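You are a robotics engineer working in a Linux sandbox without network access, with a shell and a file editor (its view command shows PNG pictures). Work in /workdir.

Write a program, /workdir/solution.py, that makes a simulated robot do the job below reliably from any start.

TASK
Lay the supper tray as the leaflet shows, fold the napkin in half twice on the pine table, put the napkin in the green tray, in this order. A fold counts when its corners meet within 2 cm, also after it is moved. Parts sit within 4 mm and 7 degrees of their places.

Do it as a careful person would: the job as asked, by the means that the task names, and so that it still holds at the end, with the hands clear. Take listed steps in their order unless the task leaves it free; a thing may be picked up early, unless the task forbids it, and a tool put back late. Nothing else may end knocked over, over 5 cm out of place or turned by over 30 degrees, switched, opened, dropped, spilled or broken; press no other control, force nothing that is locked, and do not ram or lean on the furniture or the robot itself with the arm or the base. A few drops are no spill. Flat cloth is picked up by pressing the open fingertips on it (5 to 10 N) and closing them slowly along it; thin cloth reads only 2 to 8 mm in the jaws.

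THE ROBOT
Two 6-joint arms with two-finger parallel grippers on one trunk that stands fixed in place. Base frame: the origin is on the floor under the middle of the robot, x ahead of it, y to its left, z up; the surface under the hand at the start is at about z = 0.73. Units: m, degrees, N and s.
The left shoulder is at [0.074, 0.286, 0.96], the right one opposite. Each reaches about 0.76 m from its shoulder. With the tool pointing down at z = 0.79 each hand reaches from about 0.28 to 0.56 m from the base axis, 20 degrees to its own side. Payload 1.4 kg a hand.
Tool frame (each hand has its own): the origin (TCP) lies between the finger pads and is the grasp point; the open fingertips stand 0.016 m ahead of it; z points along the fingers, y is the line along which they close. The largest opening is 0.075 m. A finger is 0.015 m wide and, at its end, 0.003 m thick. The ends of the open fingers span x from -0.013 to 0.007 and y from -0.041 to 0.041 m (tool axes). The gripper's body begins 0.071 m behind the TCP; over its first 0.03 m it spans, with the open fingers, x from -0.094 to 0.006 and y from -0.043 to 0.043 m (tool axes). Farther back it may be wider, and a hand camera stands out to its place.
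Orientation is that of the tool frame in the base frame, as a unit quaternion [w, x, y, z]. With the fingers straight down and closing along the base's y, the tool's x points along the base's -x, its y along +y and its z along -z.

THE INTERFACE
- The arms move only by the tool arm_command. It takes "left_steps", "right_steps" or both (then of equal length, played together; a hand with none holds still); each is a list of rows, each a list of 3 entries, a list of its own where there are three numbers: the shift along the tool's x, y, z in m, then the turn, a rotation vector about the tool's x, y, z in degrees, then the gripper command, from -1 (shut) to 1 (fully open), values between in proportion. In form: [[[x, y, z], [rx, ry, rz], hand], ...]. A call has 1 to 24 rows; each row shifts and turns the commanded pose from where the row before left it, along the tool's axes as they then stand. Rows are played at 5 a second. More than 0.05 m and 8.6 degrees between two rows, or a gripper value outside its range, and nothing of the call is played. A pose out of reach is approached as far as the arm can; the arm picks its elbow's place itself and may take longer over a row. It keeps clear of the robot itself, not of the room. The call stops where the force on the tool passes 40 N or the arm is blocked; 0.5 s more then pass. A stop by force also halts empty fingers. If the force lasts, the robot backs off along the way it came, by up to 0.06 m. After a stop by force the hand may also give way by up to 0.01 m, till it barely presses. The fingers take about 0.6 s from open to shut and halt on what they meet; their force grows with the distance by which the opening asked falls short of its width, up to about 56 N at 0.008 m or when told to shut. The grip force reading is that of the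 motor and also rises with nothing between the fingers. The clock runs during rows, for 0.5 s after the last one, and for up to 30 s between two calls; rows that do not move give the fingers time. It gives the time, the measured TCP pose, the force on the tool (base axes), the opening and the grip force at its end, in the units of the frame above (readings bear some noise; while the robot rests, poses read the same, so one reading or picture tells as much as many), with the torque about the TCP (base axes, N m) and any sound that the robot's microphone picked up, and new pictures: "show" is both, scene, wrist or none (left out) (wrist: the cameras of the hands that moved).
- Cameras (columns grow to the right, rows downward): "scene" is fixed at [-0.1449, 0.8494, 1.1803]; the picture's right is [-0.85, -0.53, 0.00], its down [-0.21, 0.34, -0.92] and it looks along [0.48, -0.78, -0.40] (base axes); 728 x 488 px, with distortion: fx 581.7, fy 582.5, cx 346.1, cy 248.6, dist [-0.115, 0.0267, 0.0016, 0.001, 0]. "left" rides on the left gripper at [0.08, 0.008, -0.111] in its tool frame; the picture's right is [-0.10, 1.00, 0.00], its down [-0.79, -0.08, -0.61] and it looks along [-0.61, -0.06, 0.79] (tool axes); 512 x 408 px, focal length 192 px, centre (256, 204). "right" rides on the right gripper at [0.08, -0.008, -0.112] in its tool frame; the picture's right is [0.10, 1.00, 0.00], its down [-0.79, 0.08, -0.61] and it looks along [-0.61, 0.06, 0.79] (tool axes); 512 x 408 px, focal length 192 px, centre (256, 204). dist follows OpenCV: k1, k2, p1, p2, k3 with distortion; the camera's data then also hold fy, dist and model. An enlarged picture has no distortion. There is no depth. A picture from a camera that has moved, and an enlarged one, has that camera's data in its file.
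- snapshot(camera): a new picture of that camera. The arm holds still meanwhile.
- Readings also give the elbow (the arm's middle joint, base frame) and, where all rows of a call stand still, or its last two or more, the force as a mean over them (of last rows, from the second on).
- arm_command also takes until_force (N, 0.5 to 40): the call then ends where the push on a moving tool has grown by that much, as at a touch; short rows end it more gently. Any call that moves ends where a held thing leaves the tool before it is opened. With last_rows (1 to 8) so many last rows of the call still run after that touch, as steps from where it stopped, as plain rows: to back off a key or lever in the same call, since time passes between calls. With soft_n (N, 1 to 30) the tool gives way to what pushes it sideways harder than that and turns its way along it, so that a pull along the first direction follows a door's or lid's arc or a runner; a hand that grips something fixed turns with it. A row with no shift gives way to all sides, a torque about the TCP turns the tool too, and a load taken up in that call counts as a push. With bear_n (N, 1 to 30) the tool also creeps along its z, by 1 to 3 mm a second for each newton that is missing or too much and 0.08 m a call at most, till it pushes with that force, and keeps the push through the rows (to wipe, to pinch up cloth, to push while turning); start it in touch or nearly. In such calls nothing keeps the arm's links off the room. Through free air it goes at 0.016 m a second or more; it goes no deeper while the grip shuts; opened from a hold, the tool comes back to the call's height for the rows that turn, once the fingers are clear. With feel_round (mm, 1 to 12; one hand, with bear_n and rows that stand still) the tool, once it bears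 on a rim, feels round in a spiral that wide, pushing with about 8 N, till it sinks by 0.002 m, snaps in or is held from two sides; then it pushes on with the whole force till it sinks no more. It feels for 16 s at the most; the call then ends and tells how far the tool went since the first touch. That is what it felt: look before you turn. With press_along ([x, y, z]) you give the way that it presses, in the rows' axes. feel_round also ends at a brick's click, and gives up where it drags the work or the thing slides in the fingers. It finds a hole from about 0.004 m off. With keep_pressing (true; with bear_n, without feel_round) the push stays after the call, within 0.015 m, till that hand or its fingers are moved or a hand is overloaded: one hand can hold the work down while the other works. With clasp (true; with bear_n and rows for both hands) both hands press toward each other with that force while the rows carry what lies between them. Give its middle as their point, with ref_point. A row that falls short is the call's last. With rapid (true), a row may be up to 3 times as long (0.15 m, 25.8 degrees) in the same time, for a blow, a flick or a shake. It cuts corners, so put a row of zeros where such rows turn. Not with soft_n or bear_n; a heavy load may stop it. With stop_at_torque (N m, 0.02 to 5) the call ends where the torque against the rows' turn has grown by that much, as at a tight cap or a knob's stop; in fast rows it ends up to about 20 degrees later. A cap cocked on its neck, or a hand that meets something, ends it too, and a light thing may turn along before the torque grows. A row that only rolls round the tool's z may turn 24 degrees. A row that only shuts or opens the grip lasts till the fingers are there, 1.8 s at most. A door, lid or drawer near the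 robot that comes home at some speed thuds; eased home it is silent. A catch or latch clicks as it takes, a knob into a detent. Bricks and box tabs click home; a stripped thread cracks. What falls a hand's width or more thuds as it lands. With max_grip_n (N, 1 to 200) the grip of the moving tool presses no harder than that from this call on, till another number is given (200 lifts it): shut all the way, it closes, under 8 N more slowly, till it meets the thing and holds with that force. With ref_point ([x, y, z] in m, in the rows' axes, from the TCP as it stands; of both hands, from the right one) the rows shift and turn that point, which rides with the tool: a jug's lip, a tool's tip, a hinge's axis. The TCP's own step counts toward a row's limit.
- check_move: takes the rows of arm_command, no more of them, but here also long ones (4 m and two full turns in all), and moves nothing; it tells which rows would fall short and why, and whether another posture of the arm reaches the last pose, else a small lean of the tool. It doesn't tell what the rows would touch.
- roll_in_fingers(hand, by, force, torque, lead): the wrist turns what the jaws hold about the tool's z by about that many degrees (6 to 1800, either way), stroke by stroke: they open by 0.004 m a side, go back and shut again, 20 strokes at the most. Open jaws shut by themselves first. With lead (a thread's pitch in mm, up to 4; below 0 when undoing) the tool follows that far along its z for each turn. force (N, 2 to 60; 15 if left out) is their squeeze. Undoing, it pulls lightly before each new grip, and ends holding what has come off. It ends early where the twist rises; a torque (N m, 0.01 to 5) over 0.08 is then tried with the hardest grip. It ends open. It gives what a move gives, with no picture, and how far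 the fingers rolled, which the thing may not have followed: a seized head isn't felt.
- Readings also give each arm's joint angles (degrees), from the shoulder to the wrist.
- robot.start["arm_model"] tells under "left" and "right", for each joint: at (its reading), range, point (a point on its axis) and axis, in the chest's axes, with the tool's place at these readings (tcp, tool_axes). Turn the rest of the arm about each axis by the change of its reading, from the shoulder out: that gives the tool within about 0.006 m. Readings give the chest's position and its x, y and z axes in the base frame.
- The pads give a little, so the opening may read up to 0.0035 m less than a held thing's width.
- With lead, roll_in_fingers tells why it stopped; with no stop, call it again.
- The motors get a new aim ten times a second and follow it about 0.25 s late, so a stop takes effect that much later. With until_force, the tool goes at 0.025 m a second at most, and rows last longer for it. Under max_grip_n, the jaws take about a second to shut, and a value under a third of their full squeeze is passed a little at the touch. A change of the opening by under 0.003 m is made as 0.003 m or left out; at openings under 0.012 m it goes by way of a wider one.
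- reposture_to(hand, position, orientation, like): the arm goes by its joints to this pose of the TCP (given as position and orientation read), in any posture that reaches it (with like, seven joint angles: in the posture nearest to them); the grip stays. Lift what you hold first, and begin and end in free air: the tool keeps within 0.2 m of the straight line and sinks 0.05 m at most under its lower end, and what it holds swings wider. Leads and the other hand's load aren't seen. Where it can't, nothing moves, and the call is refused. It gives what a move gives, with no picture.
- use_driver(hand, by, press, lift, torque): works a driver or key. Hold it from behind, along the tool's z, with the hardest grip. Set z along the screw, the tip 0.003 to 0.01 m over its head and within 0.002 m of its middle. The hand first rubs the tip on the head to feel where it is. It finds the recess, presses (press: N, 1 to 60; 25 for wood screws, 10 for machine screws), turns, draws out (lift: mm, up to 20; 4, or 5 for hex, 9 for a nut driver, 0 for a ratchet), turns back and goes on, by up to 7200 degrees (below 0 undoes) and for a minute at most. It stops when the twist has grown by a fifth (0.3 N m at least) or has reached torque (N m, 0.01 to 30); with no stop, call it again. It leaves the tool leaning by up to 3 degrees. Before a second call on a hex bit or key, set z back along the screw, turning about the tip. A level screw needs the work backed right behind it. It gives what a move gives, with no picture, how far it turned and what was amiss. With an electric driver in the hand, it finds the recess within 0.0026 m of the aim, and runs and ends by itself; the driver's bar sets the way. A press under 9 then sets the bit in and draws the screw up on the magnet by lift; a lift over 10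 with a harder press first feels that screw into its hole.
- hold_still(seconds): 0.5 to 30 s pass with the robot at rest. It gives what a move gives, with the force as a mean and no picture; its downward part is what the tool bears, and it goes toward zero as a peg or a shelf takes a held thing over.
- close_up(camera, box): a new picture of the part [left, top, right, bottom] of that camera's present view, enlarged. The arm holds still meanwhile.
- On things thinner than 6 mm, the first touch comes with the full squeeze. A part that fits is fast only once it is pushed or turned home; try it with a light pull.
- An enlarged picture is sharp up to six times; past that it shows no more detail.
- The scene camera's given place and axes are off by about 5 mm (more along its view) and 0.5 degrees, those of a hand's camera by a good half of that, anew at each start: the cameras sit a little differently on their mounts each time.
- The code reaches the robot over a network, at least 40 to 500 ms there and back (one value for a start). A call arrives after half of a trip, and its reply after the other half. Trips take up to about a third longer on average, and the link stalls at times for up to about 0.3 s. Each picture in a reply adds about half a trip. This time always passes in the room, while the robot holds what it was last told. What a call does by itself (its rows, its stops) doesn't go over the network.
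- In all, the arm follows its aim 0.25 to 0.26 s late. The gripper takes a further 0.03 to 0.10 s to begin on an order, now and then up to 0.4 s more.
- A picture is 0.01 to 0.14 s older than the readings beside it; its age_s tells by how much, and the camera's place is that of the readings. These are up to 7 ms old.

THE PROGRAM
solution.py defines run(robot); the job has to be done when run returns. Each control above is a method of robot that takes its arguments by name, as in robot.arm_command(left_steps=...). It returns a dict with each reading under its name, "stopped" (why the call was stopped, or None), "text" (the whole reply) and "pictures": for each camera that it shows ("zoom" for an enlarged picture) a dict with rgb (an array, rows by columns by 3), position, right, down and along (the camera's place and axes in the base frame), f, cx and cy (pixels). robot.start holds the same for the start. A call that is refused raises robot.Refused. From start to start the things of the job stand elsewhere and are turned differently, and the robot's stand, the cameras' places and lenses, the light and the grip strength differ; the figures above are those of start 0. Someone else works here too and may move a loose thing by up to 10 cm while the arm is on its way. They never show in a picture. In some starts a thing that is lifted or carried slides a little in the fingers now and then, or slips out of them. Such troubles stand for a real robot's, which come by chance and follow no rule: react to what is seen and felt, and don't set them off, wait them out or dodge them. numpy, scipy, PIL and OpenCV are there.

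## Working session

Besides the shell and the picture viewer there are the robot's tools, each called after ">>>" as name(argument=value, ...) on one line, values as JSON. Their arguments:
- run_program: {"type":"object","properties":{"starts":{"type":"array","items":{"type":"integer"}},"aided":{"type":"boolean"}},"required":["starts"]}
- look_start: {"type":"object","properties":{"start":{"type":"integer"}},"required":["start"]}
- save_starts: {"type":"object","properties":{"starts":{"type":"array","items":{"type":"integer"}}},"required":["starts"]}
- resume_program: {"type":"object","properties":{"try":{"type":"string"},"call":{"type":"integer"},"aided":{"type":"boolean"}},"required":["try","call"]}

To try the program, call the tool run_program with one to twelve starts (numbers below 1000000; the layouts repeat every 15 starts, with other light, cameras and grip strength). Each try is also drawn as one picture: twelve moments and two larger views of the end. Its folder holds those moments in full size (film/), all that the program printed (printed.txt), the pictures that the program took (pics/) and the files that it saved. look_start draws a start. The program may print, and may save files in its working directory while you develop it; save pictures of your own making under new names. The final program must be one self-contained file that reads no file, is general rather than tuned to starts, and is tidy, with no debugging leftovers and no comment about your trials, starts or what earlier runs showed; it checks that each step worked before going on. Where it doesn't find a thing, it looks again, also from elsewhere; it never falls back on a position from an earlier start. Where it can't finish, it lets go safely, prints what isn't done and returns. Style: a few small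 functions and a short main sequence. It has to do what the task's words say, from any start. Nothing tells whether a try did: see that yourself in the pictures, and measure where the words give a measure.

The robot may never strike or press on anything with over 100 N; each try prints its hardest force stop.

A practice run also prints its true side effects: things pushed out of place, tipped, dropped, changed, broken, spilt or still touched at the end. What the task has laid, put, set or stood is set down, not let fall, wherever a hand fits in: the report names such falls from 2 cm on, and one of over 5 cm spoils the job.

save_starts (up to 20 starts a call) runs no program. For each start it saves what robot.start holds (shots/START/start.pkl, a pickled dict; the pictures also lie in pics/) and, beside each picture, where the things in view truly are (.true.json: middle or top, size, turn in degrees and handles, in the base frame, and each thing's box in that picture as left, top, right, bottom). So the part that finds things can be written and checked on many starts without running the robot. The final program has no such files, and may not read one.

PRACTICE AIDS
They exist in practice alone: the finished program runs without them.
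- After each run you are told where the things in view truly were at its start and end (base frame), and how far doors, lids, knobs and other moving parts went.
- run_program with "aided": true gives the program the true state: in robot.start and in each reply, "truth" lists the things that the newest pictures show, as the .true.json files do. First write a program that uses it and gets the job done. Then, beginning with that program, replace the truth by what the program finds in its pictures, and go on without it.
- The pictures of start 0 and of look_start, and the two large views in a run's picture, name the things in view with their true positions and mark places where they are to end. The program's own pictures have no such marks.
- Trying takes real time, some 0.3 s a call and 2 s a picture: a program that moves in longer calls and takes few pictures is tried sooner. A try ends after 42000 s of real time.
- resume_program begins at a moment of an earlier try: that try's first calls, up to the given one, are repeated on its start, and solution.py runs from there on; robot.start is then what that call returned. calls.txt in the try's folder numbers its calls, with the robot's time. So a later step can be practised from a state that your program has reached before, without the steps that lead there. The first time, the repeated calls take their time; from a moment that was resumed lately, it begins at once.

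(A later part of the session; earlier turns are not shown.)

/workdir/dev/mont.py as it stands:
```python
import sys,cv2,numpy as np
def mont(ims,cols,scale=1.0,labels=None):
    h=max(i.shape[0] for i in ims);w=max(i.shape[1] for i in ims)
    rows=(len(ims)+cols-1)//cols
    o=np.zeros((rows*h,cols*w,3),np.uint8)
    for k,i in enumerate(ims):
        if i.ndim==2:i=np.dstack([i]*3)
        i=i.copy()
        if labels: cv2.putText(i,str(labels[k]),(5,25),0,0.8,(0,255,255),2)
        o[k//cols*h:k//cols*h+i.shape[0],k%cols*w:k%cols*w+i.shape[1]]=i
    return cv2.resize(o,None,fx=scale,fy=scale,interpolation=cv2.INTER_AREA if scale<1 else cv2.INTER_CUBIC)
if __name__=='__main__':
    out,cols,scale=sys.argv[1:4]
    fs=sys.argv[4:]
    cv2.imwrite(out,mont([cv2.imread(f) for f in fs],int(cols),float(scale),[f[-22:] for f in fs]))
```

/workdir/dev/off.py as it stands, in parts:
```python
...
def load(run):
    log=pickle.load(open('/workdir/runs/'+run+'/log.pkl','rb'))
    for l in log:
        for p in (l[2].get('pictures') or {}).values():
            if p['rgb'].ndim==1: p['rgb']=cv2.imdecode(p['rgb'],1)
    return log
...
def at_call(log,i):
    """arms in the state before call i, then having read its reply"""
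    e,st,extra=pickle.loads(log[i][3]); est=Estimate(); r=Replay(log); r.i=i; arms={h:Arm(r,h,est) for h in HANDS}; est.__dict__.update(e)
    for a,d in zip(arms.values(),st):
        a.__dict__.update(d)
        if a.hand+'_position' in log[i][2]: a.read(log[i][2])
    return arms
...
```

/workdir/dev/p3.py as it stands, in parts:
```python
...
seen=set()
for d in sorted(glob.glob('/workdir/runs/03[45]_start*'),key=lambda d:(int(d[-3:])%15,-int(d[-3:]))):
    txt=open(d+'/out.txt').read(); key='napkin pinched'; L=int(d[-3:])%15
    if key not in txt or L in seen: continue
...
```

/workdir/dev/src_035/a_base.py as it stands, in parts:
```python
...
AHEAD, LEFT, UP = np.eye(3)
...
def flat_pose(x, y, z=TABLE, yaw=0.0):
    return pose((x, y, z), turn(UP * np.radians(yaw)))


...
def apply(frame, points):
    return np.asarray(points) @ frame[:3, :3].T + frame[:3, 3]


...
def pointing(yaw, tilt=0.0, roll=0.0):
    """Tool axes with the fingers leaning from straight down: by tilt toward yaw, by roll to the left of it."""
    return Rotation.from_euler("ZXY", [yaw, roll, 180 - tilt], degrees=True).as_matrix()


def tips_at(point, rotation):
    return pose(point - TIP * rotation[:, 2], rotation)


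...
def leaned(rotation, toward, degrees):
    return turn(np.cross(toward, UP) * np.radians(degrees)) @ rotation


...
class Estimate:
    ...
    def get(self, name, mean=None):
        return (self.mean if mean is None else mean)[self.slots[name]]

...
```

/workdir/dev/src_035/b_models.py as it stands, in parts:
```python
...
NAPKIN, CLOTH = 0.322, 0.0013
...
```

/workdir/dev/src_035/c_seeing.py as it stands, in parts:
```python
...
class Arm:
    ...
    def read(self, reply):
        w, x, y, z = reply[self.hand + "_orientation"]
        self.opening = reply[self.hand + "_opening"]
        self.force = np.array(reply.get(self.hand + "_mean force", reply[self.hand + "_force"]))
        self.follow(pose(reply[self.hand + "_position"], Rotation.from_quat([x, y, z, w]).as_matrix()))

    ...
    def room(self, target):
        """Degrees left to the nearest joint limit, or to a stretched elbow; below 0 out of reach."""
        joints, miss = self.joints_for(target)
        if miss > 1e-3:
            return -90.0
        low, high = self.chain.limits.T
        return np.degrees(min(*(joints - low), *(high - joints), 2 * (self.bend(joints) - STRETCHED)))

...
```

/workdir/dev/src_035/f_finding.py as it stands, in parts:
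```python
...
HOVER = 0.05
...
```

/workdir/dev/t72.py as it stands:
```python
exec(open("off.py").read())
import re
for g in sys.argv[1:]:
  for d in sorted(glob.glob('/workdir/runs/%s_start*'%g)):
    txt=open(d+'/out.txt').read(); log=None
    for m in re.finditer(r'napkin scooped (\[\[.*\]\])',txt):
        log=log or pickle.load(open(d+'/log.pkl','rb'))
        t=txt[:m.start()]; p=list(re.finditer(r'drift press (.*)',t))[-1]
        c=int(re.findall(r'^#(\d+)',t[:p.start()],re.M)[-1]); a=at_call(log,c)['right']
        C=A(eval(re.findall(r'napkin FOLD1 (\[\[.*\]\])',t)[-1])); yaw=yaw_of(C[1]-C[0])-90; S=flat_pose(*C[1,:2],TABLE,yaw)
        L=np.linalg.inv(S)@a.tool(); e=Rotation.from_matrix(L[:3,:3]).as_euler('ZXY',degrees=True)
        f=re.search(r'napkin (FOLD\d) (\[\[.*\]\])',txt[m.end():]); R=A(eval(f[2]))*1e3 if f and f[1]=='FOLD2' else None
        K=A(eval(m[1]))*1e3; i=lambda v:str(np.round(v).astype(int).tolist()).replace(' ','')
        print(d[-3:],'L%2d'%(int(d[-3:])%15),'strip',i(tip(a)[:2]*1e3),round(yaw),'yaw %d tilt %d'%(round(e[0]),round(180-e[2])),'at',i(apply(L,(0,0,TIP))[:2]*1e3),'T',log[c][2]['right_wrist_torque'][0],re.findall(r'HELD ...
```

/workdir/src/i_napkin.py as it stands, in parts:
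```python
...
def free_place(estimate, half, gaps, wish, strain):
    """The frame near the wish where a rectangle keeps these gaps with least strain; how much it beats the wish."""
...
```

```bash
cd /workdir; cat dev/head.py; cat dev/build.py; cat dev/lay.py; cd dev; python3 t72.py 034 035
```

```text
# ================================================================ dev harness
import sys, pickle, time, traceback, base64, zlib
np.set_printoptions(linewidth=200, suppress=True, precision=4)
A = np.array
class Rec:
    def __init__(s, robot):
        s.r = robot; s.start = robot.start; s.Refused = robot.Refused; s.log = [('start', {}, robot.start, None)]; s.last = dict(robot.start); s.arms = []; s.T = {}; s.note(robot.start); s.extra = {}; s.t0 = time.time()
    def note(s, r):
        st = [t for t in r.get('truth') or [] if t['name'] == 'long chopstick']
        if st: s.T['sticks'] = st
        for t in r.get('truth') or []: s.T[t['name']] = t
    def state(s):
        if not s.arms: return None
        e = s.arms[0].estimate
        return pickle.dumps((e.__dict__, [{k: v for k, v in a.__dict__.items() if k not in ('robot', 'estimate', 'chain')} for a in s.arms], s.extra))
    def __getattr__(s, n):
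        def f(**k):
            st = s.state()
            if time.time() - s.t0 > 2700: raise RuntimeError('wall time')
            r = getattr(s.r, n)(**k); s.last.update(r); s.note(r)
            q = dict(r); q['pictures'] = {c: {**p, 'rgb': cv2.imencode('.png', p['rgb'])[1].ravel()} for c, p in (r.get('pictures') or {}).items()}
            s.log.append((n, k, q, st))
            o = {a: b for a, b in k.items() if not a.endswith('_steps') and b != 'none'}
            if 't' in r and n != 'snapshot':
                print('#%d t=%.1f' % (len(s.log) - 1, r['t']), o or '', r.get('stopped') or '', *['%s%d %s F%s o=%.1f g=%.0f' % (h[0], len(k[h + '_steps']), np.round(r[h + '_position'], 3), r[h + '_force'], r[h + '_opening'] * 1e3, r[h + '_grip_force']) for h in HANDS if h + '_steps' in k])
            elif n == 'check_move': 'fall short' in r['text'] and print('#%d' % (len(s.log) - 1), r['text'][:110])
            else: print('#%d' % (len(s.log) - 1), n, o)
            return r
        return f
REC = [None]
def TRACE(kind, *a):
    if kind == 'fit':
        view, name, mean, points, pixels, found, matched, res = a
        d = difference(view.arm.tool(), view.arm.tool(mean=mean)); e = view.arm.estimate
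        print('   fit', view.arm.hand[0], name, len(found), int(found.sum()), int(matched), round(float(np.median(abs(res))), 2), 'arm', np.round(d[:3] * 1e3, 1), np.round(np.degrees(d[3:]), 1), 'at', np.round(e.get(name, mean)[:3], 4), np.round(np.degrees(e.get(name, mean)[3:]), 1))
    elif kind == 'final':
        for n in PLACES: print('FINAL', end=''); TRACE('error', a[0], n)
        print()
    elif kind == 'arms': REC[0].arms = a[0]
    elif kind == 'picture': a[0].robot.snapshot(camera=a[0].hand); TRACE('error', *a)
    elif kind == 'error':
        arm, n = a; e = arm.estimate; T = REC[0].T
        if 'supper tray' not in T: return
        tr = T['supper tray']; W = np.linalg.inv(flat_pose(*tr['centre'][:2], TABLE, tr['yaw'] + 90)); L = np.linalg.inv(e.where('tray')) @ e.where(n)
        h = VESSELS[n].height / 2 if n in VESSELS else 0; c = apply(L, [0, 0, h])
        t = T[n] if n in VESSELS else min(T['sticks'], key=lambda t: np.linalg.norm(apply(W, t['centre']) - c))
        print('   ERR', n, 'est-true', np.round((c - apply(W, t['centre'])) * 1e3, 1), 'true-place', np.round((apply(W, t['centre']) - PLACES[n] - UP * h) * 1e3, 1), 'tilt', round(lean_of(L), 1), t.get('tilt'), 'yaw', round(yaw_of(L[:3, 0]), 1), t.get('yaw'))
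    elif kind == 'drift': print('   drift', a[0], *['%s%s' % ((d[:3] * 1e3).round(1), np.degrees(d[3:]).round(1)) for d in (difference(g, m.tool()) for m, g in a[1].items())])
    elif kind == 'tips': a[0].robot.close_up(camera=a[0].hand, box=[126, 70, 386, 278])
    elif kind == 'napkin':
        t = REC[0].T.get('napkin')
        if t: print('  napkin', a[0], t['own_corners'], t['top_z'], t['lies_open'])
    elif kind == 'corners':
        t = REC[0].T.get('napkin'); print('   corners', (a[0][:, :2] * 1e3).round().astype(int).tolist(), *[(np.array(x) * 1).tolist() for x in a[1:]])
        if t: print('  napkin seen', t['own_corners'], t['top_z'], t['lies_open'])
    elif kind == 'caught':
        T = REC[0].T
        if 'napkin' in T: g = T['green tray']; print('   NOTE caught', np.round(apply(np.linalg.inv(flat_pose(*g['centre'][:2], TABLE, g['yaw'] + 90)), T['napkin']['own_corners'][2]) * 1e3), g['centre'], g['yaw'], g.get('tilt'))
    elif kind == 'scene': scene_zoom(*a)
    elif kind == 'truth':
        for n in a:
            t = REC[0].T.get(n)
            for t in (t if isinstance(t, list) else [t] if t else []): print('   TRUTH', n, {k: v for k, v in t.items() if k not in ('name', 'box', 'size', 'corners')})
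    else: print('  ', kind, *a)
def scene_zoom(p, w):
    r = REC[0]; c = r.start['pictures']['scene']; d = A(p) - c['position']
    x, y = d @ c['right'] / (d @ c['along']), d @ c['down'] / (d @ c['along']); s = 1 + c['dist'][0] * (x * x + y * y)
    u = A([c['f'] * x * s + c['cx'], c['f'] * y * s + c['cy']]); h = w * c['f'] / np.linalg.norm(d); H, W = c['rgb'].shape[:2]
    try: r.close_up(camera='scene', box=[int(max(0, u[0] - h)), int(max(0, u[1] - h * .67)), int(min(W, u[0] + h)), int(min(H, u[1] + h * .67))])
    except r.Refused as e: print(e)
def resume(rec):
    now = rec.start; k = min(BLOBS, key=lambda k: np.linalg.norm(np.r_[now['left_position'], now['right_position']] - BLOBS[k][0]))
    start, state, T = pickle.loads(zlib.decompress(base64.b64decode(BLOBS[k][1]))); rec.start = start; rec.T = {**T, **rec.T}; rec.log[0] = ('start', {}, {**start, 'truth': list(T.values())}, None)
    e, arms_state, rec.extra = pickle.loads(state); est = Estimate(); arms = [Arm(rec, h, est) for h in HANDS]; est.__dict__.update(e)
    for a, d in zip(arms, arms_state): a.__dict__.update(d); a.aim = a.reading; a.load = 0; a.asked = a.opening * (a.opening > .009)
    rec.arms = arms
    return arms, k
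_run = globals().get('run')
def run(robot):
    sys.stdout = open('out.txt', 'w', buffering=1)
    rec = REC[0] = Rec(robot); t0 = time.time(); c0 = time.process_time()
    try: (globals().get('main') or _run)(rec)
    except Exception: traceback.print_exc(file=sys.stdout)
    finally: pickle.dump(rec.log, open('log.pkl', 'wb')); print('wall', time.time() - t0, 'cpu', time.process_time() - c0)
"""build.py final | build.py a.py+b.py+.. [RUN:CALL ...] -> solution.py ; RUN:CALL embeds the state after that call (resume(r) restores it)"""
import sys,glob,pickle,zlib,base64,numpy as np
src=''.join(open(f).read() for f in sorted(glob.glob('/workdir/src/*.py')))
a=sys.argv[1:]
if a==['final']: out=''.join(l for l in src.splitlines(True) if not l.rstrip().endswith('# DEV')).rstrip()+'\n'
else:
    out=src+open('/workdir/dev/head.py').read(); B={}
    for x in a[1:]:
        run,call=x.split(':'); log=pickle.load(open('/workdir/runs/%s/log.pkl'%run.replace('_','_start'),'rb')); call=int(call)
        s={k:v for k,v in log[0][2].items() if k not in('truth','text')}
        s['pictures']={c:{**p,'rgb':np.zeros_like(p['rgb'])} for c,p in s['pictures'].items()}
        T={}
        for e in log[:call+1]:
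            for t in e[2].get('truth') or []: T[t['name']]=t
        r=[e[2] for e in log[:call+1] if 'left_position' in e[2]][-1]
        B[int(run.split('_')[1])]=(list(r['left_position'])+list(r['right_position']),base64.b64encode(zlib.compress(pickle.dumps((s,log[call+1][3],T)))).decode())
    out+='\nBLOBS=%r\n'%B
    if a: out+=''.join(open('/workdir/dev/'+f).read() for f in a[0].split('+'))
compile(out,'solution.py','exec'); open('/workdir/solution.py','w').write(out); print(len(out.splitlines()),'lines')
LAY=A([(.33,-.28,.49,.31),(.28,-.28,.29,.30),(.33,-.34,.37,.23),(.28,-.28,.36,.33),(.38,-.34,.42,.27),(.38,-.28,.41,.30),(.33,-.34,.44,.25),(.38,-.28,.48,.30),(.28,-.28,.35,.32),(.38,-.28,.45,.30),(.38,-.39,.41,.20),(.28,-.28,.30,.33),(.28,-.39,.41,.20),(.28,-.28,.35,.32),(.33,-.39,.37,.21)])
NAP=A([(.53,.02),(.42,.04),(.46,0),(.42,.04),(.57,0),(.56,.02),(.48,-.03),(.51,.04),(.49,.02),(.54,.05),(.52,-.04),(.45,.05),(.46,-.04),(.45,.03),(.52,-.05)])
def layout(r):
    T=r.T; return int(np.linalg.norm(np.c_[LAY,NAP]-[*T['supper tray']['centre'][:2],*T['green tray']['centre'][:2],*T['napkin']['centre'][:2]],axis=1).argmin())
V={}
150 L 0 strip [547,15] -1 yaw 0 tilt 31 at [-70,-11] T 0.26 [1.9] [7.1] z [6,5] -> [-26,-18,1] [0,50,3]
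151 L 1 strip [491,14] -2 yaw -1 tilt 20 at [-75,-12] T 0.18 [2.4] [10.7] z [1,2] -> [3,-7,1] [2,-8,2]
153 L 3 strip [495,11] -2 yaw -1 tilt 20 at [-74,-12] T 0.21 [3.0] [8.0] z [1,1] -> [-1,-5,2] [4,4,15]
154 L 4 strip [543,55] 6 yaw -1 tilt 30 at [-77,-2] T 0.13 [1.7] [8.6] z [2,1] ->
158 L 8 strip [493,15] -2 yaw -1 tilt 19 at [-76,-16] T 0.24 [1.9] [13.1] z [1,1] -> [-1,57,0] [-8,54,5]
161 L11 strip [497,14] -1 yaw -1 tilt 20 at [-70,-9] T 0.22 [2.3] [9.1] z [1,1] -> [-2,-6,-1] [-3,0,3]
163 L13 strip [495,10] -2 yaw -1 tilt 20 at [-73,-19] T 0.24 [3.2] [7.6] z [1,1] -> [1,-8,0] [8,0,8]
164 L14 strip [537,14] 0 yaw -1 tilt 25 at [-76,-17] T 0.18 [10.6] [10.9] z [28,2] ->
164 L14 strip [540,20] 0 yaw -2 tilt 30 at [-71,-15] T 0.2 [2.7] [6.0] z [33,1] -> [-13,-8,-1] [-8,-5,3]
165 L 0 strip [545,18] -2 yaw -1 tilt 29 at [-75,-11] T 0.25 [2.7] [7.2] z [14,1] -> [-1,-7,-1] [3,-5,8]
167 L 2 strip [522,0] 1 yaw -1 tilt 20 at [-74,-14] T 0.26 [2.5] [9.2] z [5,1] -> [-1,-10,0] [1,-2,12]
168 L 3 strip [502,12] -3 yaw -1 tilt 20 at [-72,-9] T 0.17 [2.8] [6.5] z [1,1] -> [-2,-4,1] [6,1,3]
169 L 4 strip [546,53] 5 yaw 0 tilt 30 at [-77,-6] T 0.17 [1.6] [8.5] z [2,1] ->
170 L 5 strip [563,56] 3 yaw 6 tilt 35 at [-72,-8] T 0.19 [2.2] [9.1] z [10,18] -> [-16,-2,1] [-23,-3,14]
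171 L 6 strip [543,16] -1 yaw -1 tilt 25 at [-72,-3] T 0.14 [2.7] [6.3] z [1,1] -> [0,-8,0] [2,-3,3]
172 L 7 strip [553,62] 4 yaw 8 tilt 34 at [-79,-10] T 0.2 [2.3] [6.8] z [4,1] -> [-26,59,1] [-15,35,2]
174 L 9 strip [565,53] 1 yaw 8 tilt 35 at [-76,-1] T 0.18 [2.4] [10.4] z [14,5] -> [-17,-12,-1] [-7,2,11]
176 L11 strip [499,10] -2 yaw -1 tilt 19 at [-72,-8] T 0.24 [2.8] [7.0] z [47,1] -> [-55,28,2] [5,6,27]
177 L12 strip [483,18] 0 yaw -1 tilt 20 at [-77,-8] T 0.14 [2.2] [10.8] z [1,1] -> [5,-4,1] [8,-2,2]
178 L13 strip [492,11] -1 yaw -1 tilt 19 at [-74,-17] T 0.2 [2.6] [5.8] z [1,1] -> [3,-6,0] [2,-7,8]
```

```bash
cd /workdir; cat src/b_models.py; sed -n 1,200p src/e_survey.py
```

```text
# ---------------------------------------------------------------- what things look like

class Edge(namedtuple("Edge", "rows outward colour top_only")):
    """The outermost of some rows of points, one under the other; its colour falls off outward.

    With top_only it counts only where the topmost row is outermost.
    """

    def seen_from(self, camera):
        rays = self.rows - camera[:3, 3]
        outermost = np.arctan2(np.sum(rays * self.outward, axis=2), -rays[..., 2]).argmax(axis=0)
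        points = self.rows[outermost, np.arange(len(outermost))]
        return points, np.cross(UP, self.outward), ~(self.top_only & (outermost > 0))


class Silhouette(namedtuple("Silhouette", "body cover colour")):
    """The outline of a convex body, where another one does not cover it."""

    def seen_from(self, camera):
        def flat(points):
            local = apply(np.linalg.inv(camera), points)
            return np.float32(1000 * local[:, :2] / local[:, 2:])

        corners = self.body[cv2.convexHull(flat(self.body), clockwise=True, returnPoints=False).ravel()]
        points = np.concatenate([np.linspace(a, b, 1 + int(np.linalg.norm(b - a) / 0.004), endpoint=False)
                                 for a, b in zip(corners, np.roll(corners, -1, axis=0))])
        ways, cover = np.roll(points, -1, axis=0) - points, cv2.convexHull(flat(self.cover))
        shown = [cv2.pointPolygonTest(cover, point.tolist(), True) < -5 for point in flat(points + ways / 2)]
        return points + ways / 2, unit(ways), np.array(shown)


PINE_WARMTH, PINE_TINT, PINE_LIGHT = 0.39, 0.04, 115
CONTRAST = {
    "red": lambda r, g, b: r - 1.6 * g + 0.45 * b,
    "gold": lambda r, g, b: g - 0.6 * b,
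    "green": lambda r, g, b: (1.5 * g - r - 0.5 * b) * 70 / (g + 60),
    "celadon": lambda r, g, b: 1.6 * g - r,
    "navy": lambda r, g, b: b - r,
    "white": lambda r, g, b: np.minimum(r, b),
}


def lathed(profile):
    return np.concatenate([circle(radius) + z * UP for radius, z in profile])


def round_edge(profile, colour, top_only=False, centre=(0, 0), sense=1):
    return Edge(lathed(profile).reshape(len(profile), -1, 3) + (*centre, 0), sense * circle(1.0), colour, top_only)


def straight_edges(corners, heights, colour, trim, top_only=False):
    """The sides of an anticlockwise polygon, without its corners."""
    corners, edges = np.pad(corners, ((0, 0), (0, 1))), []
    for a, b in zip(corners, np.roll(corners, -1, axis=0)):
        along, count = unit(b - a), max(6, int(np.linalg.norm(b - a) / 0.008))
        rows = np.array([np.linspace(a + trim * along, b - trim * along, count) + z * UP for z in heights])
        edges.append(Edge(rows, np.tile(np.cross(along, UP), (count, 1)), colour, top_only))
    return edges


def rectangle(x, y):
    return np.array([(x, y), (-x, y), (-x, -y), (x, -y)])


TRAY_HALF, TRAY_FLOOR, REST_TOP = (0.085, 0.1375), 0.005, 0.0195
GREEN_HALF, GREEN_FLOOR, GREEN_RIM = 0.105, 0.005, 0.030
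STICK_HALF, STICK_THICK, STAND_TOP = 0.106, 0.007, 0.0135
NAPKIN, CLOTH = 0.322, 0.0013

# What stands in the hands' way: half its ground plan, its height, and how much it leans back.
Box = namedtuple("Box", "half height slope")
BOXES = {
    "tray": Box(TRAY_HALF, 0.012, 0),
    "green tray": Box((GREEN_HALF, GREEN_HALF), GREEN_RIM, 0),
    "stand": Box((0.032, 0.095), 0.02, 0),
    "leaflet": Box((0.09, 0.21), 0.27, 0.7),
}

# The rim's radius and height, the same for points down the wall, and the radius of the foot.
Vessel = namedtuple("Vessel", "radius height wall foot colour")
VESSELS = {
    "rice bowl": Vessel(0.0497, 0.0545, [(0.0497, 0.0545), (0.043, 0.023)], 0.0243, "white"),
    "relish dish": Vessel(0.0287, 0.0265, [(0.0265, 0.0265), (0.0287, 0.0255), (0.0273, 0.013)], 0.0182, "green"),
    "tea cup": Vessel(0.0267, 0.0575, [(0.0267, 0.0575), (0.0255, 0.02), (0.0248, 0.014)], 0.0201, "navy"),
}
FOOT, RING = 0.006, 0.0043    # the height of the feet, and how far outside them the tray's gold rings run
STICKS = ("first chopstick", "second chopstick")

# The leaflet's steps, as places in the tray's frame: x away from the diner, y to the diner's left.
PLACES = {
    "rice bowl": (0.0225, 0.078, TRAY_FLOOR),
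    "relish dish": (0.030, -0.018, TRAY_FLOOR),
    "tea cup": (0.030, -0.094, TRAY_FLOOR),
    "first chopstick": (-0.0615, 0, REST_TOP + STICK_THICK / 2),
    "second chopstick": (-0.05, 0, REST_TOP + STICK_THICK / 2),
}
# The jaws' opening before a thing is taken, while it is held, and to let it go.
OPENINGS = {"rice bowl": (0.03, 0.005, 0.02), "relish dish": (WIDE, 0.057, 0.068),
            "tea cup": (WIDE, 0.053, 0.066), **dict.fromkeys(STICKS, (0.018, 0.006, 0.0095))}

STICK_PLAN = rectangle(0.003, STICK_HALF) * [(0.8, 1), (0.8, 1), (1.17, 1), (1.17, 1)]
# A chopstick's outline, and that of its top alone for when its sides are in the shade. The third edge is the thick end.
STICK_OUTLINES = [straight_edges(STICK_PLAN, heights, "white", 0.001) for heights in ((0.003, -0.003), (0.003,))]
BODIES = {**{name: lathed([*v.wall, (v.foot, 0)]) for name, v in VESSELS.items()},
          **dict.fromkeys(STICKS, np.concatenate([side.rows[0] for side in STICK_OUTLINES[0]]))}
EDGES = {
    # The vessels are known by their rims alone, as their glossy walls mirror what they stand on.
    "rice bowl": [round_edge([VESSELS["rice bowl"][:2]], "white")],
    "relish dish": [round_edge([VESSELS["relish dish"][:2]], "celadon")],
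    "tea cup": [round_edge([(0.0267, 0.0575), (0.0255, 0.013)], "navy", True),
                round_edge([(0.0235, 0.0575)], "navy", sense=-1)],
    "tray": straight_edges(rectangle(*TRAY_HALF), (0.013, 0.004), "red", 0.016)
    + [round_edge([(v.foot + RING + sense * 0.002, z) for z in (0.010, TRAY_FLOOR)], "gold", True, PLACES[name][:2], sense)
       for name, v in VESSELS.items() for sense in (1, -1)],
    "green tray": straight_edges(rectangle(GREEN_HALF, GREEN_HALF), (GREEN_RIM, 0), "green", 0.02, True),
}


def held_edges(name):
    """A vessel in the hand shows from the side, so all of its outline is used."""
    vessel = VESSELS[name]
    body, foot = (lathed([*part, (vessel.foot, FOOT)]) for part in (vessel.wall, [(vessel.foot, 0)]))
    return [Silhouette(body, foot, vessel.colour), Silhouette(foot, body, vessel.colour), *EDGES[name][1:]]


# Convex pieces of the gripper in the tool's frame; a finger's y counts from its inner face.
FINGER = [
    [(0.006, 0, TIP), (0.006, 0.003, TIP), (-0.009, 0, TIP), (-0.009, 0.003, TIP),
     (0.006, 0, -0.056), (0.006, 0.022, -0.056), (-0.05, 0, -0.056), (-0.05, 0.022, -0.056)],
    [(-0.009, 0, TIP), (-0.094, 0, -0.05), (-0.094, 0.008, -0.056), (0, 0, -0.056), (0, 0.02, -0.056)],
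]
PALM = list(itertools.product((-0.09, 0.006), (-0.05, 0.05), (-0.056, -0.1)))
WRIST = [list(itertools.product((0.0, 0.1), (-0.025, 0.025), (-0.1, -0.135))),
         list(itertools.product((-0.09, 0.0), (-0.045, 0.045), (-0.1, -0.2)))]
FINGER_END = np.array([(0.005, 0.0077, -0.012), (0.006, 0.0027, 0.015), (0.006, 0.0002, TIP),
                       (-0.008, 0.0002, TIP), (-0.02, 0.0002, 0.004)])


def gripper_pieces(opening):
    return [(np.array(piece) + [0, opening / 2, 0]) * [1, side, 1]
            for piece in FINGER for side in (1, -1)] + [np.array(PALM)]


# ---------------------------------------------------------------- looking round

# Poses (x, y, z, yaw, tilt, roll) of the left and the right hand, well above all that stands on the table.
LOOKOUTS = [
    ((0.33, 0.28, 0.93, 0, -5, 0), (0.30, -0.28, 0.93, 0, -5, 0)),
    ((0.38, 0.28, 0.90, 70, 5, 0), (0.36, -0.20, 0.88, -75, 10, 0)),
    ((0.35, -0.08, 0.90, -5, -5, -20), (0.45, -0.32, 0.93, 0, 0, 0)),
    ((0.40, 0.28, 0.88, -75, 15, 0), (0.38, -0.30, 0.88, 70, 15, 0)),
]
ON_TABLE = [0.05, 0.05, 1e-4, 1e-4, 1e-4, 0.2]    # how uncertain the place and the turn of a tray are at first
TRAYS = {"tray": ("red", TRAY_HALF, 0.008), "green tray": ("green", (GREEN_HALF, GREEN_HALF), 0.02)}


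def lookout(x, y, z, *angles):
    return pose((x, y, z), pointing(*angles))


def find_tray(view, name, known):
    """Search the whole view for one of the trays; if its place is known, this tells the arm's errors."""
    estimate, (colour, half, height) = view.arm.estimate, TRAYS[name]
    masks = from_above(view, TABLE + height)
    score, x, y, yaw = best_match(masks[colour], ~masks[colour], masks["seen"], [rectangle(*half)], range(-40, 45, 8))
    TRACE("find", name, np.round([score, x, y, yaw], 3))  # DEV
    if score < 0.5:
        return False
    before = estimate.mean.copy(), estimate.cov.copy(), dict(estimate.slots)
    if not known:
        estimate.put(name, flat_pose(x, y, TABLE, yaw), ON_TABLE)
    middle = view.pixels((x, y, TABLE))
    mean, _ = estimate.solve(lambda m: (view.pixels(estimate.get(name, m)[:3], view.camera(m)) - middle) / 4,
                             [view.arm.hand, name], estimate.mean, 99)
    if (known and fit(view, name, 0.014, mean=mean)) or fit(view, name, 0.025, mean=mean):
        return True
    estimate.mean, estimate.cov, estimate.slots = before
    return False


def find_wall(view):
    """Where the table ends to the right of the tray, counted from the tray's middle."""
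    estimate, masks = view.arm.estimate, from_above(view)
    x, y = estimate.get("tray")[:2]
    rows, ys = np.abs(GRID[:, 0, 0] - x - 0.15) < 0.2, GRID[0, :, 1]
    bare = masks["wood"][rows].sum(axis=0) <= 0.25 * masks["seen"][rows].sum(axis=0)
    wall = ys[bare & (ys < y - TRAY_HALF[1] - 0.02)].max()
    TRACE("wall", wall - y)  # DEV
    return wall - y


def overview(arms):
    """The colour masks of the whole table, each half as the hand above it sees it."""
    estimate = arms[0].estimate
    x = max(estimate.get("tray")[0] - 0.02, 0.27)
    y = (estimate.get("tray")[1] + estimate.get("green tray")[1]) / 2
    reply = move({arm: [lookout(x, y + 0.15 * arm.side, 1.03, -8 * arm.side, 15)] for arm in arms},
                 step=0.04, opening=WIDE, show="wrist")
    views = [View(arm, reply["pictures"][arm.hand]) for arm in arms]
    for view, (nearer, farther) in zip(views[::-1], itertools.permutations(TRAYS)):
        if not fit(view, nearer, 0.012):
            find_tray(view, nearer, False)
        fit(view, farther, 0.012)
    left, right = map(from_above, views)
    on_left = left["seen"] & ((GRID[..., 1] > y) | ~right["seen"])
    return {name: np.where(on_left, left[name], right[name]) for name in left if name != "rgb"}


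def find_obstacles(estimate, masks):
    """Find the chopsticks' stand by its dark rails, and the leaflet by its lower edge."""
    ahead, left = np.moveaxis(GRID - estimate.get("tray")[:2], -1, 0)
    dark = masks["brown"] & (left > TRAY_HALF[1] + 0.01) & (ahead < 0.2)
    rails = [rectangle(0.014, 0.06), *(rectangle(0.035, 0.006) + (0, y) for y in (-0.063, 0.063))]
    score, x, y, yaw = best_match(dark, ~dark, masks["seen"], rails, range(-40, 41, 4))
    TRACE("stand", np.round([score, x, y, yaw], 3))  # DEV
    if score > 0.25:
        estimate.put("stand", flat_pose(x, y, TABLE, yaw), [0.01] * 6)
    paper = ndimage.binary_opening(masks["white"], iterations=3) & (ahead > 0.2)
    foot = paper & np.roll(masks["wood"] | masks["cloth"], 7, axis=0)
    depth, width = BOXES["leaflet"].half
    score, x, y, yaw = best_match(foot, ~foot, masks["seen"], [rectangle(0.005, width)], range(-30, 31, 2))
    TRACE("leaflet", np.round([score, x, y, yaw], 3))  # DEV
    if score > 0.25:
        estimate.put("leaflet", flat_pose(x, y, TABLE, yaw) @ pose((depth - 0.007, 0, 0)), [0.01] * 6)


def survey(arms):
    """Look at the trays from several sides, which finds them and tells the arms' errors."""
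    reply, known, walls, views = arms[0].robot.start, set(), [], {arm: [] for arm in arms}
    for poses in [None] + LOOKOUTS:
        if poses:
            reply = move({arm: [lookout(*p)] for arm, p in zip(arms, poses)}, show="wrist")
        for arm, nearest in zip(arms[::-1], TRAYS):
            view = View(arm, reply["pictures"][arm.hand])
            views[arm].append(view)
            for name in dict.fromkeys([nearest, "tray"]):
                if (name == nearest or name in known) and find_tray(view, name, name in known):
                    known.add(name)
            if nearest == "tray" and "tray" in known:
                walls.append(find_wall(view))
    for arm in arms:
        view = View(arm, reply["pictures"][arm.hand])
        view.rgb = np.mean([v.rgb for v in views[arm]], axis=0)
        fit_fingers(view)
    if len(known) < len(TRAYS):
        raise Failed("the trays were not found")
    arm.estimate.reset("wall", arm.estimate.get("tray")[1] + np.median(walls), [0.01])
    find_obstacles(arm.estimate, overview(arms))
```

```bash
cd /workdir; sed -n 1,110p src/c_seeing.py
```

```text
# ---------------------------------------------------------------- seeing

class Arm:
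    """One arm with the estimate of its errors."""

    # Joint offsets, shift of the base, shift of the tool, shift and turn of the camera.
    SIGMA = np.r_[np.radians([0.5, 1, 1, 4, 3, 4]), [0.02] * 3, [0.006] * 3, [0.003] * 3, [0.005] * 3]
    # What those leave unexplained; it changes as the joints move.
    SLACK = np.array([0.0012] * 3 + [0.004] * 3)

    def __init__(self, robot, hand, estimate):
        start = robot.start
        self.robot, self.hand, self.estimate, self.slack = robot, hand, estimate, hand + " slack"
        self.chain = Chain(start["arm_model"][hand], np.array(start["chest position"]))
        self.joints, self.side = self.chain.home, 1 if hand == "left" else -1
        estimate.reset(hand, 0.0, self.SIGMA)
        estimate.reset(self.slack, 0.0, self.SLACK)
        self.read(start)
        self.aim, self.asked, self.load = self.reading, self.opening, 0.0
        self.mount = np.linalg.inv(self.reading) @ camera_reading(start["pictures"][hand])
        self.gains = colour_gains(start["pictures"][hand]["rgb"])
        self.anchor()

    def anchor(self):
        """Take in that the fingertips lie within some millimetres of their reading."""
        def residuals(mean):
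            return (self.tool(mean=mean) - self.reading)[:3, 3] / 0.007
        self.estimate.update(residuals, [self.hand], 9)

    def read(self, reply):
        w, x, y, z = reply[self.hand + "_orientation"]
        self.opening = reply[self.hand + "_opening"]
        self.force = np.array(reply.get(self.hand + "_mean force", reply[self.hand + "_force"]))
        self.follow(pose(reply[self.hand + "_position"], Rotation.from_quat([x, y, z, w]).as_matrix()))

    def follow(self, reading):
        joints = self.chain.inverse(reading, self.joints)[0]
        kept = np.exp(-np.linalg.norm(joints - self.joints))
        self.estimate.fade(self.slack, kept, self.SLACK * np.sqrt(1 - kept ** 2))
        self.reading, self.joints = reading, joints

    def tool(self, joints=None, mean=None):
        errors, slack = self.estimate.get(self.hand, mean), self.estimate.get(self.slack, mean)
        frame = self.chain.forward((self.joints if joints is None else joints) + errors[:6])[0]
        return pose(apply(frame, errors[9:12]) + errors[6:9] + slack[:3], turn(slack[3:]) @ frame[:3, :3])

    def camera_in_tool(self, mean=None):
        errors = self.estimate.get(self.hand, mean)
        return pose(self.mount[:3, 3] + errors[12:15], turn(errors[15:]) @ self.mount[:3, :3])

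    def joints_for(self, target):
        """The joint readings at which the tool truly has this pose, and the distance left over."""
        errors, slack = self.estimate.get(self.hand), self.estimate.get(self.slack)
        rotation = turn(-slack[3:]) @ target[:3, :3]
        position = target[:3, 3] - slack[:3] - errors[6:9] - rotation @ errors[9:12]
        joints, miss = self.chain.inverse(pose(position, rotation), self.chain.home)
        return joints - errors[:6], miss

    def reading_for(self, target):
        joints = self.joints_for(target)[0]
        return self.chain.forward(joints)[0] @ np.linalg.inv(self.tool(joints)) @ target

    def bend(self, joints):
        """The elbow's angle, less a margin where the wrist truly lies farther out than it reads."""
        shift = np.r_[self.estimate.get(self.hand)[6:9], 0, 0, 0]
        return joints[2] + 0.75 * min(0, np.linalg.pinv(self.chain.forward(joints)[1])[2] @ shift)

    def room(self, target):
        """Degrees left to the nearest joint limit, or to a stretched elbow; below 0 out of reach."""
        joints, miss = self.joints_for(target)
        if miss > 1e-3:
            return -90.0
        low, high = self.chain.limits.T
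        return np.degrees(min(*(joints - low), *(high - joints), 2 * (self.bend(joints) - STRETCHED)))

    def drawn_in(self, reading):
        """This reading, or one nearer to the shoulder if it would stretch the elbow."""
        for _ in range(20):
            if self.bend(self.chain.inverse(reading, self.joints)[0]) > STRETCHED - 0.02:
                break
            reading = shifted(reading, 0.004 * unit((self.chain.points[0] - reading[:3, 3]) * (1, 1, 0)))
        return reading


def camera_reading(picture):
    axes = np.c_[picture["right"], picture["down"], picture["along"]]
    return pose(picture["position"], turn(turn_of(axes)))


def hues(rgb):
    """How far each pixel tends to yellow rather than blue, and to red rather than green."""
    r, g, b = np.moveaxis(np.log(rgb + 6), -1, 0)
    return g - b, r - 1.45 * g + 0.45 * b


def colour_gains(rgb):
    """The gains that take a camera's colour cast and dimness out of a picture of the pine table."""
    rgb, gains = cv2.blur(np.float32(rgb), (3, 3)), np.ones(3)
    for _ in range(3):
        warm, tint = hues(rgb * gains)
        woody = (rgb[..., 0] > 45) & (rgb[..., 0] < 250) & (np.abs(tint - PINE_TINT) < 0.17) & (warm > 0.25)
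        if woody.mean() > 0.02:
            excess = np.median(warm[woody]) - PINE_WARMTH
            gains *= np.exp([PINE_TINT - np.median(tint[woody]) - 0.45 * excess, 0, excess])
            gains *= max(1, PINE_LIGHT / np.median(rgb[woody, 1])) / gains[1]
    return np.float32(gains)


class View:
    """A picture from a hand's camera. It is to be used before that hand moves on."""
```

```bash
cd /workdir/dev; cat > t75.py <<'EOF'
exec(open("off.py").read())
VERB[0]=False
import re
def TRACE(*a): pass
seen=set()
for d in sorted(glob.glob('/workdir/runs/03[45]_start*'),key=lambda d:(int(d[-3:])%15,-int(d[-3:]))):
    txt=open(d+'/out.txt').read(); key='napkin pinched'; L=int(d[-3:])%15
    if key not in txt or L in seen or L not in (0,4,5,6,7,9,10,14): continue
    seen.add(L)
    log=pickle.load(open(d+'/log.pkl','rb')); c=int(re.findall(r'^#(\d+)',txt[:txt.index(key)],re.M)[-1])
    l,r=arms=list(at_call(log,c).values()); e=l.estimate
    print('L',L,'tray',e.get('tray')[:2].round(3),'leaf',e.get('leaflet')[:2].round(3),'shift',e.get('right')[6:9].round(3),e.get('left')[6:9].round(3))
    gaps = {"green tray": 0.05, "tray": 0.022, "stand": 0.025, "leaflet": 0.005}
    for yaw in (0,6,12,18):
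      out=[]
      for y in (-.10,-.13,-.16):
        P,_=free_place(e,(0.1,NAPKIN/2),gaps,flat_pose(e.get('tray')[0]+.2,y),lambda m,w:(w-yaw)**2+(m[:,1]-y)**2)
        def best(arm):
            return max(arm.room(tips_at(apply(P,(.1,arm.side*.146,.17)),P[:3,:3]@leaned(pointing(-arm.side*90,10),AHEAD,a))) for a in (40,50,60))
        sc=[round(min(r.room(tips_at(apply(P,(-.011,.141,h)),P[:3,:3]@pointing(0,t))) for h in (0,HOVER))) for t in (20,25,30)]
        out.append('x%.3f y%.2f far L%d R%d scoop %s'%(P[0,3]-e.get('tray')[0],P[1,3],best(l),best(r),sc))
      print('  ',yaw,' | '.join(out))
EOF
python3 t75.py
```

```text
L 0 tray [ 0.337 -0.285] leaf [ 0.829 -0.089] shift [-0.003 -0.004 -0.004] [-0.007  0.    -0.006]
   0 x0.207 y-0.10 far L46 R34 scoop [-90, -90, 29] | x0.207 y-0.13 far L48 R31 scoop [-90, 31, 48] | x0.207 y-0.16 far L45 R28 scoop [28, 44, 54]
   6 x0.203 y-0.10 far L51 R29 scoop [-90, 33, 49] | x0.205 y-0.13 far L53 R27 scoop [28, 44, 55] | x0.209 y-0.16 far L49 R25 scoop [38, 49, 59]
   12 x0.199 y-0.10 far L56 R25 scoop [32, 46, 56] | x0.205 y-0.13 far L58 R23 scoop [39, 50, 60] | x0.213 y-0.16 far L54 R21 scoop [43, 53, 63]
   18 x0.199 y-0.10 far L58 R22 scoop [40, 51, 61] | x0.207 y-0.13 far L57 R20 scoop [44, 54, 64] | x0.217 y-0.16 far L48 R17 scoop [47, 57, 65]
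L 4 tray [ 0.384 -0.336] leaf [ 0.88 -0.1 ] shift [ 0.026 -0.002 -0.004] [ 0.008 -0.006 -0.001]
   0 x0.208 y-0.10 far L45 R36 scoop [-90, -90, -90] | x0.208 y-0.13 far L44 R33 scoop [-90, -90, 12] | x0.208 y-0.16 far L40 R31 scoop [-92, 6, 43]
   6 x0.200 y-0.10 far L51 R31 scoop [-90, -50, 24] | x0.200 y-0.13 far L48 R29 scoop [-76, 21, 53] | x0.204 y-0.16 far L50 R27 scoop [5, 44, 57]
   12 x0.200 y-0.10 far L56 R27 scoop [-90, 18, 52] | x0.200 y-0.13 far L53 R25 scoop [12, 48, 58] | x0.202 y-0.16 far L55 R23 scoop [39, 58, 61]
   18 x0.200 y-0.10 far L62 R24 scoop [7, 46, 58] | x0.200 y-0.13 far L54 R22 scoop [41, 58, 62] | x0.200 y-0.16 far L52 R20 scoop [53, 62, 65]
L 5 tray [ 0.386 -0.282] leaf [ 0.9   -0.184] shift [ 0.003  0.006 -0.   ] [-0.005  0.006 -0.006]
   0 x0.208 y-0.10 far L40 R38 scoop [-90, -90, -90] | x0.208 y-0.13 far L41 R35 scoop [-90, -90, -3] | x0.208 y-0.16 far L11 R33 scoop [-90, -22, 39]
   6 x0.204 y-0.10 far L44 R33 scoop [-90, -90, 9] | x0.208 y-0.13 far L45 R31 scoop [-90, -17, 40] | x0.210 y-0.16 far L23 R29 scoop [-90, 30, 53]
   12 x0.202 y-0.10 far L50 R29 scoop [-90, 4, 47] | x0.208 y-0.13 far L50 R27 scoop [-90, 34, 54] | x0.214 y-0.16 far L24 R26 scoop [9, 48, 56]
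   18 x0.200 y-0.10 far L54 R26 scoop [-14, 43, 55] | x0.210 y-0.13 far L50 R24 scoop [19, 49, 57] | x0.220 y-0.16 far L17 R22 scoop [33, 51, 59]
L 6 tray [ 0.336 -0.329] leaf [ 0.877 -0.111] shift [ 0.019  0.006 -0.006] [-0.015  0.004  0.002]
   0 x0.208 y-0.10 far L47 R37 scoop [-69, 20, 50] | x0.208 y-0.13 far L49 R35 scoop [21, 50, 58] | x0.208 y-0.16 far L47 R32 scoop [46, 55, 62]
   6 x0.200 y-0.10 far L53 R33 scoop [27, 52, 59] | x0.202 y-0.13 far L55 R30 scoop [47, 57, 63] | x0.204 y-0.16 far L51 R28 scoop [51, 61, 66]
   12 x0.200 y-0.10 far L58 R29 scoop [47, 57, 63] | x0.200 y-0.13 far L60 R27 scoop [52, 61, 67] | x0.204 y-0.16 far L54 R25 scoop [56, 65, 69]
   18 x0.200 y-0.10 far L59 R25 scoop [52, 61, 66] | x0.200 y-0.13 far L57 R23 scoop [56, 65, 70] | x0.204 y-0.16 far L49 R21 scoop [59, 68, 72]
L 7 tray [ 0.387 -0.287] leaf [ 0.903 -0.096] shift [ 0.005 -0.008 -0.002] [ 0.008 -0.003 -0.004]
   0 x0.207 y-0.10 far L42 R32 scoop [-90, -90, -90] | x0.207 y-0.13 far L43 R30 scoop [-90, -90, -90] | x0.207 y-0.16 far L30 R27 scoop [-90, -90, 31]
   6 x0.203 y-0.10 far L50 R27 scoop [-90, -90, -90] | x0.205 y-0.13 far L47 R25 scoop [-90, -90, 35] | x0.209 y-0.16 far L38 R23 scoop [-90, 22, 51]
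   12 x0.199 y-0.10 far L55 R23 scoop [-90, -90, 42] | x0.205 y-0.13 far L52 R22 scoop [-90, 30, 52] | x0.211 y-0.16 far L42 R20 scoop [4, 46, 55]
   18 x0.199 y-0.10 far L60 R20 scoop [-90, 36, 53] | x0.207 y-0.13 far L52 R18 scoop [14, 47, 56] | x0.217 y-0.16 far L37 R16 scoop [32, 50, 58]
L 9 tray [ 0.386 -0.281] leaf [ 0.891 -0.083] shift [ 0.01   0.003 -0.001] [-0.01   0.002 -0.003]
   0 x0.208 y-0.10 far L41 R36 scoop [-90, -90, -90] | x0.208 y-0.13 far L42 R34 scoop [-90, -90, -3] | x0.208 y-0.16 far L4 R31 scoop [-90, -15, 36]
   6 x0.202 y-0.10 far L45 R32 scoop [-90, -90, 11] | x0.206 y-0.13 far L47 R29 scoop [-90, -6, 40] | x0.210 y-0.16 far L18 R28 scoop [-90, 28, 53]
   12 x0.200 y-0.10 far L50 R28 scoop [-90, 8, 47] | x0.206 y-0.13 far L51 R26 scoop [-33, 35, 54] | x0.214 y-0.16 far L20 R24 scoop [10, 49, 57]
   18 x0.200 y-0.10 far L55 R24 scoop [-10, 41, 55] | x0.208 y-0.13 far L53 R22 scoop [22, 51, 58] | x0.218 y-0.16 far L16 R20 scoop [35, 53, 60]
L 10 tray [ 0.389 -0.382] leaf [ 0.843 -0.154] shift [-0.01  -0.002 -0.002] [-0.007  0.002 -0.002]
   0 x0.265 y-0.10 far L-90 R31 scoop [-90, -90, -90] | x0.207 y-0.13 far L39 R30 scoop [-90, -90, -90] | x0.207 y-0.16 far L0 R28 scoop [-90, -90, 9]
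   6 x0.243 y-0.10 far L19 R27 scoop [-90, -90, -90] | x0.199 y-0.13 far L49 R26 scoop [-90, -90, 29] | x0.199 y-0.16 far L32 R24 scoop [-90, 21, 48]
   12 x0.227 y-0.10 far L51 R24 scoop [-90, -90, -90] | x0.199 y-0.13 far L53 R23 scoop [-90, 22, 49] | x0.199 y-0.16 far L38 R21 scoop [7, 43, 54]
   18 x0.213 y-0.10 far L56 R21 scoop [-90, -90, 39] | x0.199 y-0.13 far L53 R19 scoop [7, 43, 55] | x0.199 y-0.16 far L40 R17 scoop [36, 48, 59]
L 14 tray [ 0.334 -0.386] leaf [ 0.851 -0.21 ] shift [ 0.006 -0.005 -0.004] [ 0.003 -0.009 -0.004]
   0 x0.216 y-0.10 far L49 R30 scoop [-90, -90, 28] | x0.208 y-0.13 far L51 R27 scoop [-1, 41, 52] | x0.208 y-0.16 far L53 R24 scoop [37, 48, 57]
   6 x0.200 y-0.10 far L58 R25 scoop [10, 43, 54] | x0.200 y-0.13 far L57 R22 scoop [39, 50, 59] | x0.200 y-0.16 far L59 R20 scoop [45, 55, 62]
   12 x0.200 y-0.10 far L60 R21 scoop [38, 50, 58] | x0.200 y-0.13 far L63 R19 scoop [45, 55, 62] | x0.200 y-0.16 far L62 R17 scoop [50, 59, 66]
   18 x0.200 y-0.10 far L60 R17 scoop [44, 55, 62] | x0.200 y-0.13 far L58 R15 scoop [50, 59, 65] | x0.200 y-0.16 far L57 R13 scoop [54, 63, 69]
```

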